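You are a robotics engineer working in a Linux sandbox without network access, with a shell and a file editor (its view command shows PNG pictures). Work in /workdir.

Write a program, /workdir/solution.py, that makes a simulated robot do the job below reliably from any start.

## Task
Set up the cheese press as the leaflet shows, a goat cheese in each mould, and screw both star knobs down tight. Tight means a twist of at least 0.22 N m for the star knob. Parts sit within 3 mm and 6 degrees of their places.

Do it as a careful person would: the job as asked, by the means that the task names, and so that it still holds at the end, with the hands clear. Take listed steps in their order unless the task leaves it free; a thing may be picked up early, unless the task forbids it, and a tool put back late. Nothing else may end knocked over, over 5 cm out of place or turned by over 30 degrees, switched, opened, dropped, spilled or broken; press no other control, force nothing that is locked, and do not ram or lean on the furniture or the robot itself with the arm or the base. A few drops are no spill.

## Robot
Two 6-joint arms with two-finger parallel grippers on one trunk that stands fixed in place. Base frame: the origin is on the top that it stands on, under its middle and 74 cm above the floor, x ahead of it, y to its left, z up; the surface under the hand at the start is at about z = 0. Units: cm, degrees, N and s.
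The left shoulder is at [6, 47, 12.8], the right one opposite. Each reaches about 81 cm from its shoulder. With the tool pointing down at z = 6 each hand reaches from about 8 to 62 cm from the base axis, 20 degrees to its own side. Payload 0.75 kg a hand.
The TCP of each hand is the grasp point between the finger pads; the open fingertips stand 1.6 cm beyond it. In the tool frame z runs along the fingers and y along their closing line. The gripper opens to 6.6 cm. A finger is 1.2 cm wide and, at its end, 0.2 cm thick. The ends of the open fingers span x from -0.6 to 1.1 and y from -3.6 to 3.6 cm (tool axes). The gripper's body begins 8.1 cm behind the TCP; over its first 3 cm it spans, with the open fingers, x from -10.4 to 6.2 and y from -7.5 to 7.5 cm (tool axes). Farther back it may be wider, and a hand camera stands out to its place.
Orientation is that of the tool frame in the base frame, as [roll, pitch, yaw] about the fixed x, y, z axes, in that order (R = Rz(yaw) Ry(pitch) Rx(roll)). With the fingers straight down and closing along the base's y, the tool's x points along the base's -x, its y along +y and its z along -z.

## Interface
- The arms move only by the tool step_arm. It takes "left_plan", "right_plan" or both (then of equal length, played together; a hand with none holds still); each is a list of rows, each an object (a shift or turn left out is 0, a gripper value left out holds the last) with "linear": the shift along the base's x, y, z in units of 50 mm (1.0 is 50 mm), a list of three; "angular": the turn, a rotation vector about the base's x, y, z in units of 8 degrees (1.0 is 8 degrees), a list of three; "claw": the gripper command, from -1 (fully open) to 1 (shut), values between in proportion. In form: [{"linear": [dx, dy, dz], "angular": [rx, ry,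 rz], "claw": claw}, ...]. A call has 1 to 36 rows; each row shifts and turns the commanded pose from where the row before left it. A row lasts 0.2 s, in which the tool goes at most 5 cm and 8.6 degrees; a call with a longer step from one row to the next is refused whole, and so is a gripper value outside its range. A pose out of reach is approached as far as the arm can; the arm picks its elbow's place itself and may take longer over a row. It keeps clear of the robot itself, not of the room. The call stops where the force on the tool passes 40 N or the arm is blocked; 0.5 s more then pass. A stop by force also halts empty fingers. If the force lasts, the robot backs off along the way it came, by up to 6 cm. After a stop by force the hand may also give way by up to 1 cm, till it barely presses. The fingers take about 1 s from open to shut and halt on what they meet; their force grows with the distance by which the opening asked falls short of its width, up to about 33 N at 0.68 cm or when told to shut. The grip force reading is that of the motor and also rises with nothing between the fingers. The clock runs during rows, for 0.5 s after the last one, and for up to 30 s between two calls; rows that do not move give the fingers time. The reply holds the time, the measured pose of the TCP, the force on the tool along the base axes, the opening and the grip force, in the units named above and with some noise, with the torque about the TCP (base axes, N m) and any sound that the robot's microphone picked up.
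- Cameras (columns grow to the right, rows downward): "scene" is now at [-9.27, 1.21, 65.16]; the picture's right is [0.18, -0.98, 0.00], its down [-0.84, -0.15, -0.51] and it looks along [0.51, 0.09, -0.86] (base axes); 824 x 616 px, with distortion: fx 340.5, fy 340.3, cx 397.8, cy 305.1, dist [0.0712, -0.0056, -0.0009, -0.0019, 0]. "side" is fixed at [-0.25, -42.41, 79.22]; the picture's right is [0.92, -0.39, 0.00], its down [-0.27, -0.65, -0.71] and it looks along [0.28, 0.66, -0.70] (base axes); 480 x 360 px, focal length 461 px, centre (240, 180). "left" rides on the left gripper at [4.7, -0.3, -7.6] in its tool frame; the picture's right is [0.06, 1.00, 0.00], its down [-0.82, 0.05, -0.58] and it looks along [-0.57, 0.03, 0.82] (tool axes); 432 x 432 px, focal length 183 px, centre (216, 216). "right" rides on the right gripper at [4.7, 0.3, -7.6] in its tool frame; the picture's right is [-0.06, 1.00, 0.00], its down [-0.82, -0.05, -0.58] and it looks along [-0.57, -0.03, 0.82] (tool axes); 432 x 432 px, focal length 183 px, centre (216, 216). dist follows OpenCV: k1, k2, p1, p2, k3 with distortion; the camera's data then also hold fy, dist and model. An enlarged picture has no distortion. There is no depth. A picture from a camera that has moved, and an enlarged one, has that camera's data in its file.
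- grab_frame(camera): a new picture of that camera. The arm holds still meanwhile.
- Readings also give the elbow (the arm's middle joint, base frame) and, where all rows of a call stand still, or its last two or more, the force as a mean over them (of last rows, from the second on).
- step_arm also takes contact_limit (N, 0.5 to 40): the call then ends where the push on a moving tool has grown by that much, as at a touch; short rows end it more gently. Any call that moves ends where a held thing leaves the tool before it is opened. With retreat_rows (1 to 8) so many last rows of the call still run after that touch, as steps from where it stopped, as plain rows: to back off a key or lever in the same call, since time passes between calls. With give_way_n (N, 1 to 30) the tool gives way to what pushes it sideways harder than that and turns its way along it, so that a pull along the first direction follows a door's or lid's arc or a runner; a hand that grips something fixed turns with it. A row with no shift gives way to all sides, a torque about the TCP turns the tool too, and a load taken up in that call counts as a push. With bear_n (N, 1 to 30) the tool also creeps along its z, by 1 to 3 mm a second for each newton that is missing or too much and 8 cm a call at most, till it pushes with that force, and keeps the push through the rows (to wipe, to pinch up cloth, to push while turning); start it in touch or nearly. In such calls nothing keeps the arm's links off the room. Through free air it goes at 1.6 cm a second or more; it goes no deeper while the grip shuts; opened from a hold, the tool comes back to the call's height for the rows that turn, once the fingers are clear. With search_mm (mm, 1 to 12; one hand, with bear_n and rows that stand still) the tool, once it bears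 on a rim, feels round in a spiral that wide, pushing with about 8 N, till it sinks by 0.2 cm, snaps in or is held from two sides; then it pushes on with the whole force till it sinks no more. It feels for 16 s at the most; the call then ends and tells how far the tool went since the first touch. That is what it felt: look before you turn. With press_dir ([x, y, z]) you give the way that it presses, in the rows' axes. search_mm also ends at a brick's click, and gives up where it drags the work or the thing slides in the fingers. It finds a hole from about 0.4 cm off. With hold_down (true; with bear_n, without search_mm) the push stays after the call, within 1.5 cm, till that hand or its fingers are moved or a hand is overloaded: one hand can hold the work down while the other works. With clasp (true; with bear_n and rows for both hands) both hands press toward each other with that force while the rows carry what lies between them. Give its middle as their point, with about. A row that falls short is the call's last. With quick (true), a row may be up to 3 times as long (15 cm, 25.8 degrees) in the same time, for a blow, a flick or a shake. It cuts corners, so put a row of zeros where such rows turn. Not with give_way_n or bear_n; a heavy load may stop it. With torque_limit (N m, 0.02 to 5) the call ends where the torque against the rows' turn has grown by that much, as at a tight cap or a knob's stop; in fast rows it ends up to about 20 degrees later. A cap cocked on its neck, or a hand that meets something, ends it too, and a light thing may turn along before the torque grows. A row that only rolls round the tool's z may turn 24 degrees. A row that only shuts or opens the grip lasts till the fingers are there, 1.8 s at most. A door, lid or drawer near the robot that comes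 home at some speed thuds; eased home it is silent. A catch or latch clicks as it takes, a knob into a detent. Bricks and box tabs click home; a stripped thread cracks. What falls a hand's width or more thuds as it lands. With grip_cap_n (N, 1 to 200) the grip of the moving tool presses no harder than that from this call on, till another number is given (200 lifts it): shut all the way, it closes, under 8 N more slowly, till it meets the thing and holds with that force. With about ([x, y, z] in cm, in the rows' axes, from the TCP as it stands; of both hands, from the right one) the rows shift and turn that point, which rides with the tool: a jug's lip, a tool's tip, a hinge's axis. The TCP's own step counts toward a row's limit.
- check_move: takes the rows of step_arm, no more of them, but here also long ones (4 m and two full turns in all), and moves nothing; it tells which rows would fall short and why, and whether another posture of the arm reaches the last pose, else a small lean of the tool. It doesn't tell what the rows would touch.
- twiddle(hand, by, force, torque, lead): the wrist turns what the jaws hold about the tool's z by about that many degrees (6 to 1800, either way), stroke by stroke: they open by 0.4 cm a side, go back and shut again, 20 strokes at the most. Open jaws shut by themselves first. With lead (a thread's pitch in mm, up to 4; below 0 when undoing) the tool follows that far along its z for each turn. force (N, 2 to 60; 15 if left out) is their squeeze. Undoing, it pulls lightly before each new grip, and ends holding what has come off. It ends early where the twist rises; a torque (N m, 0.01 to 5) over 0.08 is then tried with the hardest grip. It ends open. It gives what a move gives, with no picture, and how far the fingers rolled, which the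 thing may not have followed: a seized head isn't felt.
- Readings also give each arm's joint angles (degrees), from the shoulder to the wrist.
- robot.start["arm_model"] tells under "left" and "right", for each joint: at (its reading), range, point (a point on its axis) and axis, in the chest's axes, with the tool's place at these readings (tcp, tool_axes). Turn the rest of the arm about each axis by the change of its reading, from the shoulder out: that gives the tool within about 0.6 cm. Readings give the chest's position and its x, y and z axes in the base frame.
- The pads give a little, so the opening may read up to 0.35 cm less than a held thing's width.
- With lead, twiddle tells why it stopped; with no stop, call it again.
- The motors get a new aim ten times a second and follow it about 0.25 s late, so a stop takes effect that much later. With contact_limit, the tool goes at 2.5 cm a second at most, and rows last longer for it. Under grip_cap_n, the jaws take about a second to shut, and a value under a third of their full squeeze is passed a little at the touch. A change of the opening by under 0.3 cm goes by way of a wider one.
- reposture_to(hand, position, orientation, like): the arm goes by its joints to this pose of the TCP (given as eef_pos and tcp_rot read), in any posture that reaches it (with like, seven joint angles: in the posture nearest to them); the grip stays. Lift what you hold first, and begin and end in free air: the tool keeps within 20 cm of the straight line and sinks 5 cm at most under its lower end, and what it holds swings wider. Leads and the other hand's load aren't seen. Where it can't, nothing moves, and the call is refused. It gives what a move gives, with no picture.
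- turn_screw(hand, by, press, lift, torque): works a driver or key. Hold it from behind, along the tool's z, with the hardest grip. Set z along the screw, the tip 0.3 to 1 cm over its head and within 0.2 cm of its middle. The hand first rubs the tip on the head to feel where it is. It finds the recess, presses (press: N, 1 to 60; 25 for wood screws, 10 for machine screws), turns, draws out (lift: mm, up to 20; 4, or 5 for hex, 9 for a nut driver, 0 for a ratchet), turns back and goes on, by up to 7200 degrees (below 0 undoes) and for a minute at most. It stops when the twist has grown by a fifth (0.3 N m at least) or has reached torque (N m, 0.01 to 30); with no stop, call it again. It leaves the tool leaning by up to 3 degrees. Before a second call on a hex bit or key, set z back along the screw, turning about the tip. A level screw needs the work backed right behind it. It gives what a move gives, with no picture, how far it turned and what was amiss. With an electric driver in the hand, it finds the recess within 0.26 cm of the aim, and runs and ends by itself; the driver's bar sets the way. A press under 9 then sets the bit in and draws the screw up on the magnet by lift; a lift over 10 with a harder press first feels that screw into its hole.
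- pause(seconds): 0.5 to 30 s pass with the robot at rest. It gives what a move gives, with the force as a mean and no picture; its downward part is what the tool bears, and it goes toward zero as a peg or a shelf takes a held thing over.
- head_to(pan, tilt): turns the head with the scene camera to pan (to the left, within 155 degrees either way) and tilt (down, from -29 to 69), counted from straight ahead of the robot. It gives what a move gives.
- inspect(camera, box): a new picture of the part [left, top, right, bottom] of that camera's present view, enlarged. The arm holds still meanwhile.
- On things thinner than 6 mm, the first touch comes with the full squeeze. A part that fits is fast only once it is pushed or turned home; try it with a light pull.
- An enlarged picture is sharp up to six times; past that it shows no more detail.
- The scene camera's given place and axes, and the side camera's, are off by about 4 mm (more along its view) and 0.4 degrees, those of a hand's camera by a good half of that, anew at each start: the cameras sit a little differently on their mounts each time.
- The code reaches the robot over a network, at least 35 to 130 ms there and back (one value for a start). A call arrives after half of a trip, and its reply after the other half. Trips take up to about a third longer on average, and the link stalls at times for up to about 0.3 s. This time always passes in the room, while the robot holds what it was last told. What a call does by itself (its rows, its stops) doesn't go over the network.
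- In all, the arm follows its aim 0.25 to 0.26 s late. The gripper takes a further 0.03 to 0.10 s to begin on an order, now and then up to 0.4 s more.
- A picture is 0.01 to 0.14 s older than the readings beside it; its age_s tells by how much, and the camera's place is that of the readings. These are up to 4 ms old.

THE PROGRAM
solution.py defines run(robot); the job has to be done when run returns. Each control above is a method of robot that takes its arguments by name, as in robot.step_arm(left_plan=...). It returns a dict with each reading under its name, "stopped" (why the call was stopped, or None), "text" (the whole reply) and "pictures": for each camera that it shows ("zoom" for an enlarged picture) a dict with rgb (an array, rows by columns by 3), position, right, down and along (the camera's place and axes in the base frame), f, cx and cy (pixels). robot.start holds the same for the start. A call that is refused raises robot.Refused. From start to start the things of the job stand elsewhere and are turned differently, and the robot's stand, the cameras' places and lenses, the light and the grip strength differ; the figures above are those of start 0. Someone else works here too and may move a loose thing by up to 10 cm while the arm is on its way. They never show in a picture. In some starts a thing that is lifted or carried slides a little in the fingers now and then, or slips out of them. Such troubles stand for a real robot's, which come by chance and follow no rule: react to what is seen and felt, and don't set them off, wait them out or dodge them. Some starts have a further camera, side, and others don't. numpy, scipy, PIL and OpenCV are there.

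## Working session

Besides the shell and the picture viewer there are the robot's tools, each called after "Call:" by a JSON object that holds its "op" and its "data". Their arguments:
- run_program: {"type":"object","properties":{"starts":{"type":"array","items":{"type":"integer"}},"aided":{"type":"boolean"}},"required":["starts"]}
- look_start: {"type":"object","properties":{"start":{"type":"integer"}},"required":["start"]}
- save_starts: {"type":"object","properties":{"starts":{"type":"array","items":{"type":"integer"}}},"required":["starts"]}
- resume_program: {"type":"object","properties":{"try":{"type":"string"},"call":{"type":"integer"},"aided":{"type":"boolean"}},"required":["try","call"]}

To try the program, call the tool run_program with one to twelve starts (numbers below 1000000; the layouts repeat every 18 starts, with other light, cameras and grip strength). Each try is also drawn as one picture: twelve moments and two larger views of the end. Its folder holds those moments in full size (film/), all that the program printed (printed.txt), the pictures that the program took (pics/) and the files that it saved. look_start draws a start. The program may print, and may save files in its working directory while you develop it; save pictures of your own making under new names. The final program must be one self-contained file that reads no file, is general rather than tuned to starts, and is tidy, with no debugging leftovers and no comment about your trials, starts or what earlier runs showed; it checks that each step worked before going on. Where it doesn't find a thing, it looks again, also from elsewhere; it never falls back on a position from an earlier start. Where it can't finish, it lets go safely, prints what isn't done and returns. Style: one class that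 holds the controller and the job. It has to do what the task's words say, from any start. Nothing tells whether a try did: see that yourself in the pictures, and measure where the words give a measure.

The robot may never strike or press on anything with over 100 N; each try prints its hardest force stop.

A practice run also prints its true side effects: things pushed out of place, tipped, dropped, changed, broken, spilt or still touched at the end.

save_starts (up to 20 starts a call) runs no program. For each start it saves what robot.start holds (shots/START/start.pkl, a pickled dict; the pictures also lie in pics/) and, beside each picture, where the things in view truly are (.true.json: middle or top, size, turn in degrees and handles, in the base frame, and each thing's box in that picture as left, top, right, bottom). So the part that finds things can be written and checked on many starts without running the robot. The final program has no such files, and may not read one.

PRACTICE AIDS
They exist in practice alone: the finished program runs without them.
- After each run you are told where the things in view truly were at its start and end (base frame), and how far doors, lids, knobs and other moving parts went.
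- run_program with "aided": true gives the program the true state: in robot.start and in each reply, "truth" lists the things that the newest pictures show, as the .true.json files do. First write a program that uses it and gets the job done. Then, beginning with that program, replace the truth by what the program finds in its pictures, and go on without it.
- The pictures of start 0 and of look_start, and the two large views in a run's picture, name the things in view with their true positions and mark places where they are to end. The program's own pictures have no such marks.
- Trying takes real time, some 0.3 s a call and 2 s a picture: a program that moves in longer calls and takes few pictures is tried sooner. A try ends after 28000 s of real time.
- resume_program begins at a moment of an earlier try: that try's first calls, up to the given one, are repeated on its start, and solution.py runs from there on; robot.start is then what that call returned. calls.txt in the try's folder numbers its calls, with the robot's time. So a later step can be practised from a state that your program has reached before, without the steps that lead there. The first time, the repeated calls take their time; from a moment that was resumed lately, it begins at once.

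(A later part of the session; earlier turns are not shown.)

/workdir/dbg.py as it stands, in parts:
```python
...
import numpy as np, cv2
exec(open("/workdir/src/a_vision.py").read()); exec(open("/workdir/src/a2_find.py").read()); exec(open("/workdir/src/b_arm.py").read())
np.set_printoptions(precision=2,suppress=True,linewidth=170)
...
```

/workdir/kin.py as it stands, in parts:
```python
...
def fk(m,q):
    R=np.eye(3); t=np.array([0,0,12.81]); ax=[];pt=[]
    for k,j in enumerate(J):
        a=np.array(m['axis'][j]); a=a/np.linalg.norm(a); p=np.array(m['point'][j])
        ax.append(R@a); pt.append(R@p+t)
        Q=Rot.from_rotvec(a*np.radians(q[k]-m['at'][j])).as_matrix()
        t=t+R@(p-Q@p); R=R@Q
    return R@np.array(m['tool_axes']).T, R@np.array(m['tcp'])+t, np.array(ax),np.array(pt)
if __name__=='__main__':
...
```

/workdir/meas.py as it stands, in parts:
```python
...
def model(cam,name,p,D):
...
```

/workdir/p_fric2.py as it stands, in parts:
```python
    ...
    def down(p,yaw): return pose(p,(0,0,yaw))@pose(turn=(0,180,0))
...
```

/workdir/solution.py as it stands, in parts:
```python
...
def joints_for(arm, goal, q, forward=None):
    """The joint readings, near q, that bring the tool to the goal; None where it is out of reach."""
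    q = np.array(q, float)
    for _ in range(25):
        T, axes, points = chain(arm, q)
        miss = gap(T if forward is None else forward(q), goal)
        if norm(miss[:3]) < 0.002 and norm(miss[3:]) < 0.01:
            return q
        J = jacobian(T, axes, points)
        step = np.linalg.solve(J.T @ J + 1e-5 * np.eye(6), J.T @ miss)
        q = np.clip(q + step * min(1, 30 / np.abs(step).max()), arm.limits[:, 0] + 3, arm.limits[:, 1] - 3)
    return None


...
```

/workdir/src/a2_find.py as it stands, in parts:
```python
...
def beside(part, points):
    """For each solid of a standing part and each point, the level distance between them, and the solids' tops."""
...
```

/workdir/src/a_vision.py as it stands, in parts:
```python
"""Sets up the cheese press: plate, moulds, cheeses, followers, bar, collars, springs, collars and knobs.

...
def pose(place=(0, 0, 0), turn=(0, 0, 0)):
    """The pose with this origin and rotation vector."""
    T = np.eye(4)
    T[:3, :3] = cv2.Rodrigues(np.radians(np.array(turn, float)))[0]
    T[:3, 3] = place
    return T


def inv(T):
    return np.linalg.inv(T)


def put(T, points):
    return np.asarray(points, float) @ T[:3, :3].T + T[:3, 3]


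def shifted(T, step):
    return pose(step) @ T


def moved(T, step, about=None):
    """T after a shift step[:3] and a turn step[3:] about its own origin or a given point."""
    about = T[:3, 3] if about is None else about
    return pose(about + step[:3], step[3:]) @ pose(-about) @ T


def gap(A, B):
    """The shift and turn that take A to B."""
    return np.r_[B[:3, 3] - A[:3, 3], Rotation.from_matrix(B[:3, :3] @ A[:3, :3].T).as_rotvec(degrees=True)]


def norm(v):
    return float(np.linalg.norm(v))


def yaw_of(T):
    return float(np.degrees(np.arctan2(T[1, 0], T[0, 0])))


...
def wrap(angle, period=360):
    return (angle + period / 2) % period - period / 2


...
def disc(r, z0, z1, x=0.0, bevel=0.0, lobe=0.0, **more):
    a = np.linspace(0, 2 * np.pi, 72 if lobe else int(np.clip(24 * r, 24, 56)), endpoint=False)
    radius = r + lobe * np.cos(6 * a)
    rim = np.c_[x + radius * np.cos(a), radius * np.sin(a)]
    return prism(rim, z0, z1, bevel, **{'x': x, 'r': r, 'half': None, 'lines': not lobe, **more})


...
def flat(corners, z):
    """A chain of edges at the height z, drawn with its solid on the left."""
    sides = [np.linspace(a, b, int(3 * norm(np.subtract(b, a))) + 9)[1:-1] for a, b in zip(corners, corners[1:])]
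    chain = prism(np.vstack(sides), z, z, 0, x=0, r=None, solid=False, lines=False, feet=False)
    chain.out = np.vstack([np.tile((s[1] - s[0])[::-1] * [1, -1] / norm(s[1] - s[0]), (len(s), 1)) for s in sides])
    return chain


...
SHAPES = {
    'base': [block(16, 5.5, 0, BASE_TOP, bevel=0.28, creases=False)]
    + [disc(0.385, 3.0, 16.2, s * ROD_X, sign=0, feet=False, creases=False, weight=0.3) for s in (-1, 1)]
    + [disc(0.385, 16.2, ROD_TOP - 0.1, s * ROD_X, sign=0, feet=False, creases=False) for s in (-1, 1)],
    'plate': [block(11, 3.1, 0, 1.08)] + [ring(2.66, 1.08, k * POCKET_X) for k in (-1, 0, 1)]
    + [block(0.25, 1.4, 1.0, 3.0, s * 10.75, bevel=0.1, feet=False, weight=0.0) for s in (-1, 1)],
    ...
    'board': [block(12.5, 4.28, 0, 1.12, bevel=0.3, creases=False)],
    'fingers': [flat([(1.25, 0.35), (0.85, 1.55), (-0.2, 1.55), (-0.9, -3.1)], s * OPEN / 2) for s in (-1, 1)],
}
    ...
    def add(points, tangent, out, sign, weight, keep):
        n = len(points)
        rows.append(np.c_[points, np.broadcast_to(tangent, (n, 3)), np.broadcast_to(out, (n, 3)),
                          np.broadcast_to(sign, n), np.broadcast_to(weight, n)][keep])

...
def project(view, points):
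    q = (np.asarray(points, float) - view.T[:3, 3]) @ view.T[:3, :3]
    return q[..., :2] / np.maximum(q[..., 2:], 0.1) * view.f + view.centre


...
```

View /workdir/pics/a.png

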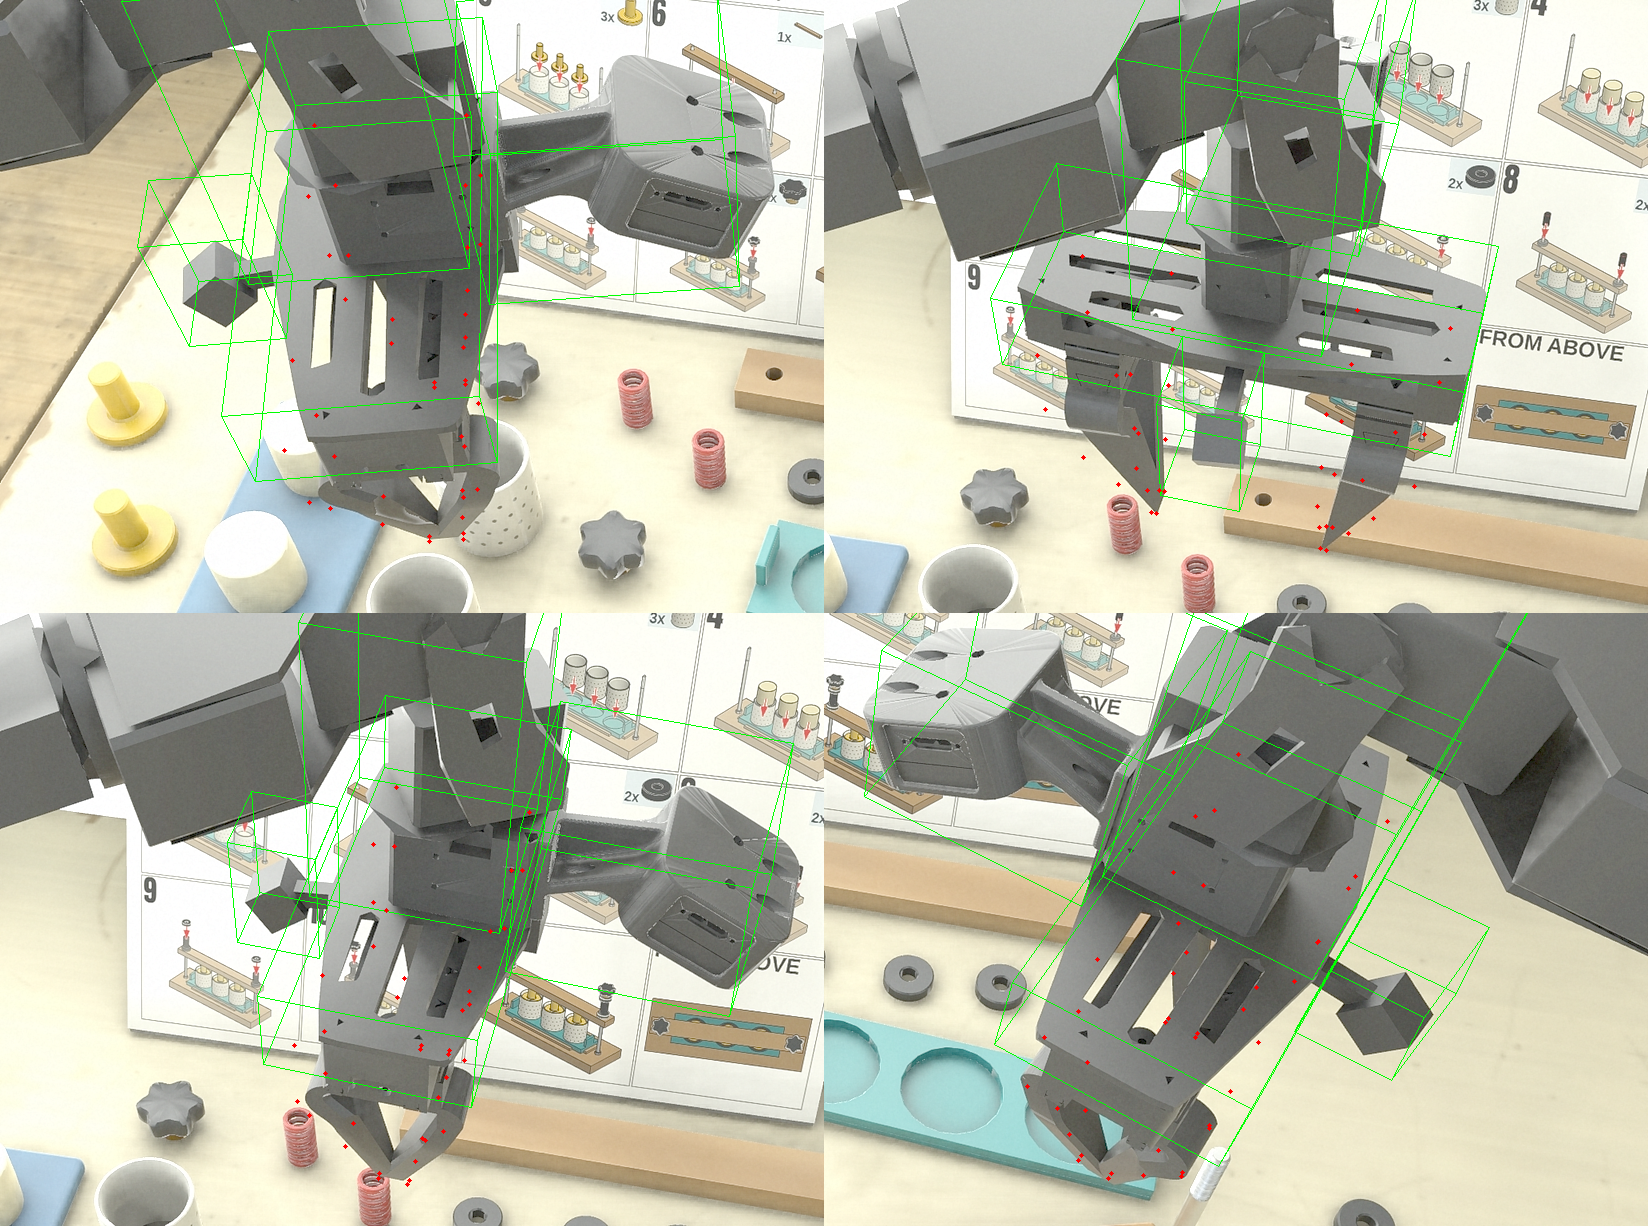

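```bash
cd /workdir && python - <<'E'
import pickle,glob,numpy as np
S=set()
for f in glob.glob('shots/*/start.pkl'):
    d=pickle.load(open(f,'rb')); S.add(tuple(np.round(np.r_[d['left_eef_pos'],d['right_eef_pos']]).astype(int).tolist()))
print(S)
E
head -20 runs/006_start3/calls.txt | cut -c1-200
cat > src/b_arm.py <<'E'


# ---------------------------------------------------------------- the arms

JOINTS = [0, 1, 3, 4, 5, 6]
# How far an arm may differ from its readings: the joints' zeros, the sag of three joints, the arm's place and lean.
ARM_SPREAD = np.r_[[2.0, 2.0, 2.5, 3.5, 3.5, 3.5], [0.7, 1.5, 0.7], [0.5, 0.5, 0.4, 0.3, 0.3]]


def new_arm(name, model, chest):
    axes = np.array(model['axis'], float)[JOINTS]
    tool = pose(model['tcp'])
    tool[:3, :3] = Rotation.from_matrix(np.array(model['tool_axes']).T).as_matrix()
    points = np.array(model['point'], float)[JOINTS]
    return Record(name=name, axes=axes / np.linalg.norm(axes, axis=1, keepdims=True), points=points, chest=pose(chest),
                  tool=tool, at=np.array(model['at'], float)[JOINTS], limits=np.array(model['range'], float)[JOINTS],
                  shoulder=points[1] + chest, wrist=put(inv(tool), points[4]), errors=np.zeros(len(ARM_SPREAD)),
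                  doubt=np.diag(ARM_SPREAD ** 2), local=np.zeros(6), lead=np.zeros(6), mount=None, held=None, grip=None)


def chain(arm, q):
    """The tool's pose as it is read at these joint angles, and each joint's axis and place."""
    T, axes, points = arm.chest, [], []
    for axis, point, angle in zip(arm.axes, arm.points, q - arm.at):
        axes.append(T[:3, :3] @ axis)
        points.append(T[:3, :3] @ point + T[:3, 3])
        step = pose(turn=axis * angle)
        step[:3, 3] = point - step[:3, :3] @ point
        T = T @ step
    return T @ arm.tool, np.array(axes), np.array(points)


def model_pose(arm, q, e):
    """Where the tool is when the joints read q, if the arm's errors are e."""
    T, axes, points = chain(arm, q)

    def load(joint, place):
        lever = (place - points[joint]) / 30
        return lever[0] * axes[joint, 1] - lever[1] * axes[joint, 0]
    sag = [0, e[6] * (load(1, points[2]) + load(1, points[4])), e[7] * load(2, points[4]), 0, e[8] * load(4, T[:3, 3]), 0]
    return moved(chain(arm, q + e[:6] + sag)[0], np.r_[e[9:], 0], points[0])


def true_pose(arm, q=None):
    """Where the tool truly is, now or at these joint readings."""
    return moved(model_pose(arm, arm.q if q is None else q, arm.errors), arm.local)


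def learn(arm, seen):
    """Updates the arm's errors from the pose in which its tool was seen to be."""
    prior, doubt = arm.errors, arm.doubt + np.diag((0.01 * ARM_SPREAD) ** 2)
    for _ in range(2):
        expected = model_pose(arm, arm.q, arm.errors)
        H = np.stack([gap(expected, model_pose(arm, arm.q, arm.errors + 0.01 * e)) * 100 for e in np.eye(len(prior))], 1)
        gain = doubt @ H.T @ np.linalg.inv(H @ doubt @ H.T + np.diag(np.square([0.15] * 3 + [0.3] * 3)))
        arm.errors = prior + gain @ (gap(expected, seen) + H @ (arm.errors - prior))
    arm.doubt = doubt - gain @ H @ doubt
    arm.local = gap(model_pose(arm, arm.q, arm.errors), seen)


def joints_for(arm, goal, q, as_read=False):
    """The joint readings, near q, that bring the tool to the goal; None where it is out of reach."""
    q = np.array(q, float)
    for _ in range(14):
        T, axes, points = chain(arm, q)
        miss = gap(T if as_read else true_pose(arm, q), goal)
        if norm(miss[:3]) < 0.003 and norm(miss[3:]) < 0.015:
            return q
        J = np.c_[np.radians(np.cross(axes, T[:3, 3] - points)), axes].T
        step = np.linalg.solve(J.T @ J + 1e-5 * np.eye(6), J.T @ miss)
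        q = q + step * min(1, 30 / np.abs(step).max())
        if not as_read:
            q = np.clip(q, arm.limits[:, 0] + (3, 3, 24, 3, 3, 3), arm.limits[:, 1] - 3)
    return None


def posture_for(arm, goal):
    """A first guess at the joint angles for a pose with the fingers pointing down."""
    way = put(goal, arm.wrist) - arm.shoulder
    q = np.array([-np.degrees(np.arctan2(way[1], way[0])), 10, 80, 0, 90, 0])
    q[5] = wrap(yaw_of(goal) - yaw_of(chain(arm, q)[0]))
    return q


def play_of(arm, q):
    """By how much each joint trails its command through friction, and by how much through the arm's weight."""
    lever = norm((chain(arm, q)[0][:3, 3] - arm.shoulder)[:2])
    return np.array([0.09, 0.016 * lever, 0.3, 0.08, 0.12, 0.05]), np.array([0, 0.022 * lever, 0, 0, 0, 0])


# ---------------------------------------------------------------- the hand and the room that it needs

TIP, PAD_X = 1.55, 0.3
# Cross-sections of a finger in the tool frame: z, least and greatest x, thickness.
FINGER = np.array([(-7.4, -2.3, 2.9, 2.6), (-5.5, -2.3, 2.9, 2.6), (-3.4, -1.2, 2.7, 1.9), (-1.0, -0.7, 1.7, 1.1),
                   (TIP, -0.25, 0.9, 0.22)])


def slab(x0, x1, y, front, back):
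    """Points on the front and back of a box in the tool frame."""
    return [(u, v, z) for z, pitch in ((front, 1), (back, 2.5)) for u in np.linspace(x0, x1, int((x1 - x0) / pitch) + 2)
            for v in np.linspace(-y, y, int(2 * y / pitch) + 2)]


BODY = np.array(slab(-3.3, 3.3, 3.9, -7.4, -11) + slab(-2.45, 2.45, 7.4, -7.4, -11) + slab(3.4, 6.3, 0.99, -6.6, -9)
                + slab(-11.2, -3.3, 2.45, -9.3, -15) + slab(-2.9, 2.9, 2.9, -15, -20))


def finger_points(opening, side, z):
    x0, x1, thick = (np.interp(z, FINGER[:, 0], column) for column in FINGER[:, 1:].T)
    return np.vstack([np.c_[x, side * (opening / 2 + y), z] for x in (x0, (x0 + x1) / 2, x1) for y in (0 * thick, thick)])


def hand_points(opening):
    z = np.linspace(FINGER[0, 0], TIP, 12)
    return np.vstack([BODY, finger_points(opening, -1, z), finger_points(opening, 1, z)])


def part_points(kind):
    return np.vstack([np.c_[s.rim * k, np.full(len(s.rim), z)][::1 if s.half else 3]
                      for s in SHAPES[kind] if s.solid for z in (s.z0, s.z1) for k in (0.5, 1)])


def mask_hand(view, tool, opening):
    """Marks what the fingers and their rail cover in a hand camera's picture."""
    rail = [(x, y, z) for x, z in ((-6, -5.6), (-6, -7.3)) for y in (-15, 15)]
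    for points in [finger_points(opening, side, FINGER[1:, 0]) for side in (-1, 1)] + [rail]:
        hull = cv2.convexHull(np.clip(project(view, put(tool, points)), -9000, 9000).astype(np.int32))
        cv2.fillConvexPoly(view.free, hull, 0)
        cv2.polylines(view.free, [hull], True, 0, int(3 + view.f / 80))


def clearances(points, parts):
    """For each solid of the parts and each set of points, how far they are apart. Height above counts threefold."""
    rows = []
    for part in parts:
        gaps, tops = beside(part, points)
        rows.append(np.hypot(np.maximum(gaps, 0), 3 * np.maximum(points[..., 2] - tops[:, None, None], 0)).min(2))
    return np.vstack(rows)


def lifts(points, parts, margin):
    """By how much each set of points has to rise to pass over the table and the parts."""
    need = 1.0 - points[..., 2]
    for part in parts:
        gaps, tops = beside(part, points)
        need = np.maximum(need, np.where(gaps < margin, tops[:, None, None] + 1.4 - points[..., 2], 0).max(0))
    return np.maximum(need.max(1), 0)


def arch(heights):
    """The lowest curve without dips that lies over these heights."""
    n = len(heights)
    curve = np.array(heights, float)
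    for i in range(n):
        for j in range(i + 2, n):
            curve[i:j + 1] = np.maximum(curve[i:j + 1], np.linspace(heights[i], heights[j], j - i + 1))
    return curve


# For each kind: its width between the pads, and the heights above its foot of the fingertips and of the pinch.
GRIPS = {'plate': (6.2, 0.5, 0.8), 'mould': (5.2, 3.9, 4.7), 'cheese': (4.3, 2.8, 3.3), 'follower': (1.7, 2.1, 2.9),
         'bar': (3.4, 0.3, 0.9), 'collar': (2.8, 0.12, 0.45), 'spring': (1.8, 1.6, 2.4), 'knob': (3.8, 1.0, 1.8)}


def grip_of(kind, lean, side=0):
    """The tool's pose in the frame of a part that it holds, leaning about the closing line and sideways."""
    _, tips, pinch = GRIPS[kind]
    T = pose((0, 0, pinch), (side, 0, 0)) @ pose(turn=(0, 180 + lean, 0)) @ pose((-PAD_X, 0, pinch - tips - TIP))
    ends = put(T, [(x, y * GRIPS[kind][0] / 2, TIP) for x in FINGER[-1, 1:3] for y in (-1, 1)])
    return shifted(T, (0, 0, tips - ends[:, 2].min()))


def upright(T, place):
    """The pose at this place that stands upright and faces the way that T does."""
    return pose(place, (0, 0, yaw_of(T)))
E
python - <<'E'
s=open('/workdir/src/a_vision.py').read()
s=s.replace("""    'fingers': [flat(""","""    'turret': [disc(11, 0, 2.5, weight=0.0), disc(6.5, 2.5, 16, weight=0.0)],
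    'trunk': [disc(5, 0, 4, weight=0.0), disc(2.5, 4, 60, weight=0.0)],
    'fingers': [flat(""")
open('/workdir/src/a_vision.py','w').write(s)
E
```

```text
{(30, 29, 34, 35, -3, 22), (33, 42, 25, 29, -2, 22), (31, 43, 25, 40, -47, 20), (36, 46, 27, 35, -3, 22), (33, 34, 29, 29, 0, 22), (29, 30, 35, 29, -1, 22), (30, 39, 32, 29, -1, 22), (39, 37, 25, 40, -47, 20), (38, 45, 29, 29, -1, 22), (34, 38, 33, 29, -1, 22), (32, 27, 30, 35, -4, 22), (40, 34, 25, 29, 0, 22), (31, 39, 26, 40, -47, 20), (35, 46, 27, 29, -2, 22), (29, 35, 31, 29, -2, 24), (39, 42, 29, 40, -47, 29), (31, 29, 33, 40, -47, 20), (37, 44, 26, 40, -47, 20), (28, 22, 32, 35, -7, 22), (36, 39, 29, 40, -47, 20), (41, 37, 25, 35, -4, 22), (31, 28, 30, 40, -47, 20), (31, 28, 31, 40, -47, 20), (32, 27, 28, 29, -2, 24), (35, 42, 25, 29, 0, 22), (35, 42, 33, 40, -47, 20), (38, 35, 27, 29, -1, 22), (36, 42, 24, 29, -2, 22), (39, 42, 24, 29, -2, 22), (36, 32, 26, 35, -3, 22), (37, 37, 30, 35, -4, 22), (38, 39, 29, 29, -1, 22), (42, 42, 24, 29, -2, 22), (30, 29, 32, 40, -47, 20), (39, 42, 28, 40, -47, 20), (41, 42, 27, 29, -2, 24)}
1 3.0 s step_arm
2 4.4 s step_arm
3 6.9 s step_arm
4 7.0 s check_move
5 7.1 s check_move
6 7.9 s reposture_to
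7 10.4 s step_arm
8 10.4 s check_move
9 10.6 s check_move
10 11.4 s reposture_to
11 12.2 s step_arm
12 13.0 s step_arm
13 13.8 s step_arm
14 14.7 s step_arm
15 15.5 s step_arm
16 16.3 s step_arm
17 17.1 s step_arm
18 18.0 s step_arm
19 18.8 s step_arm
20 19.6 s step_arm
```

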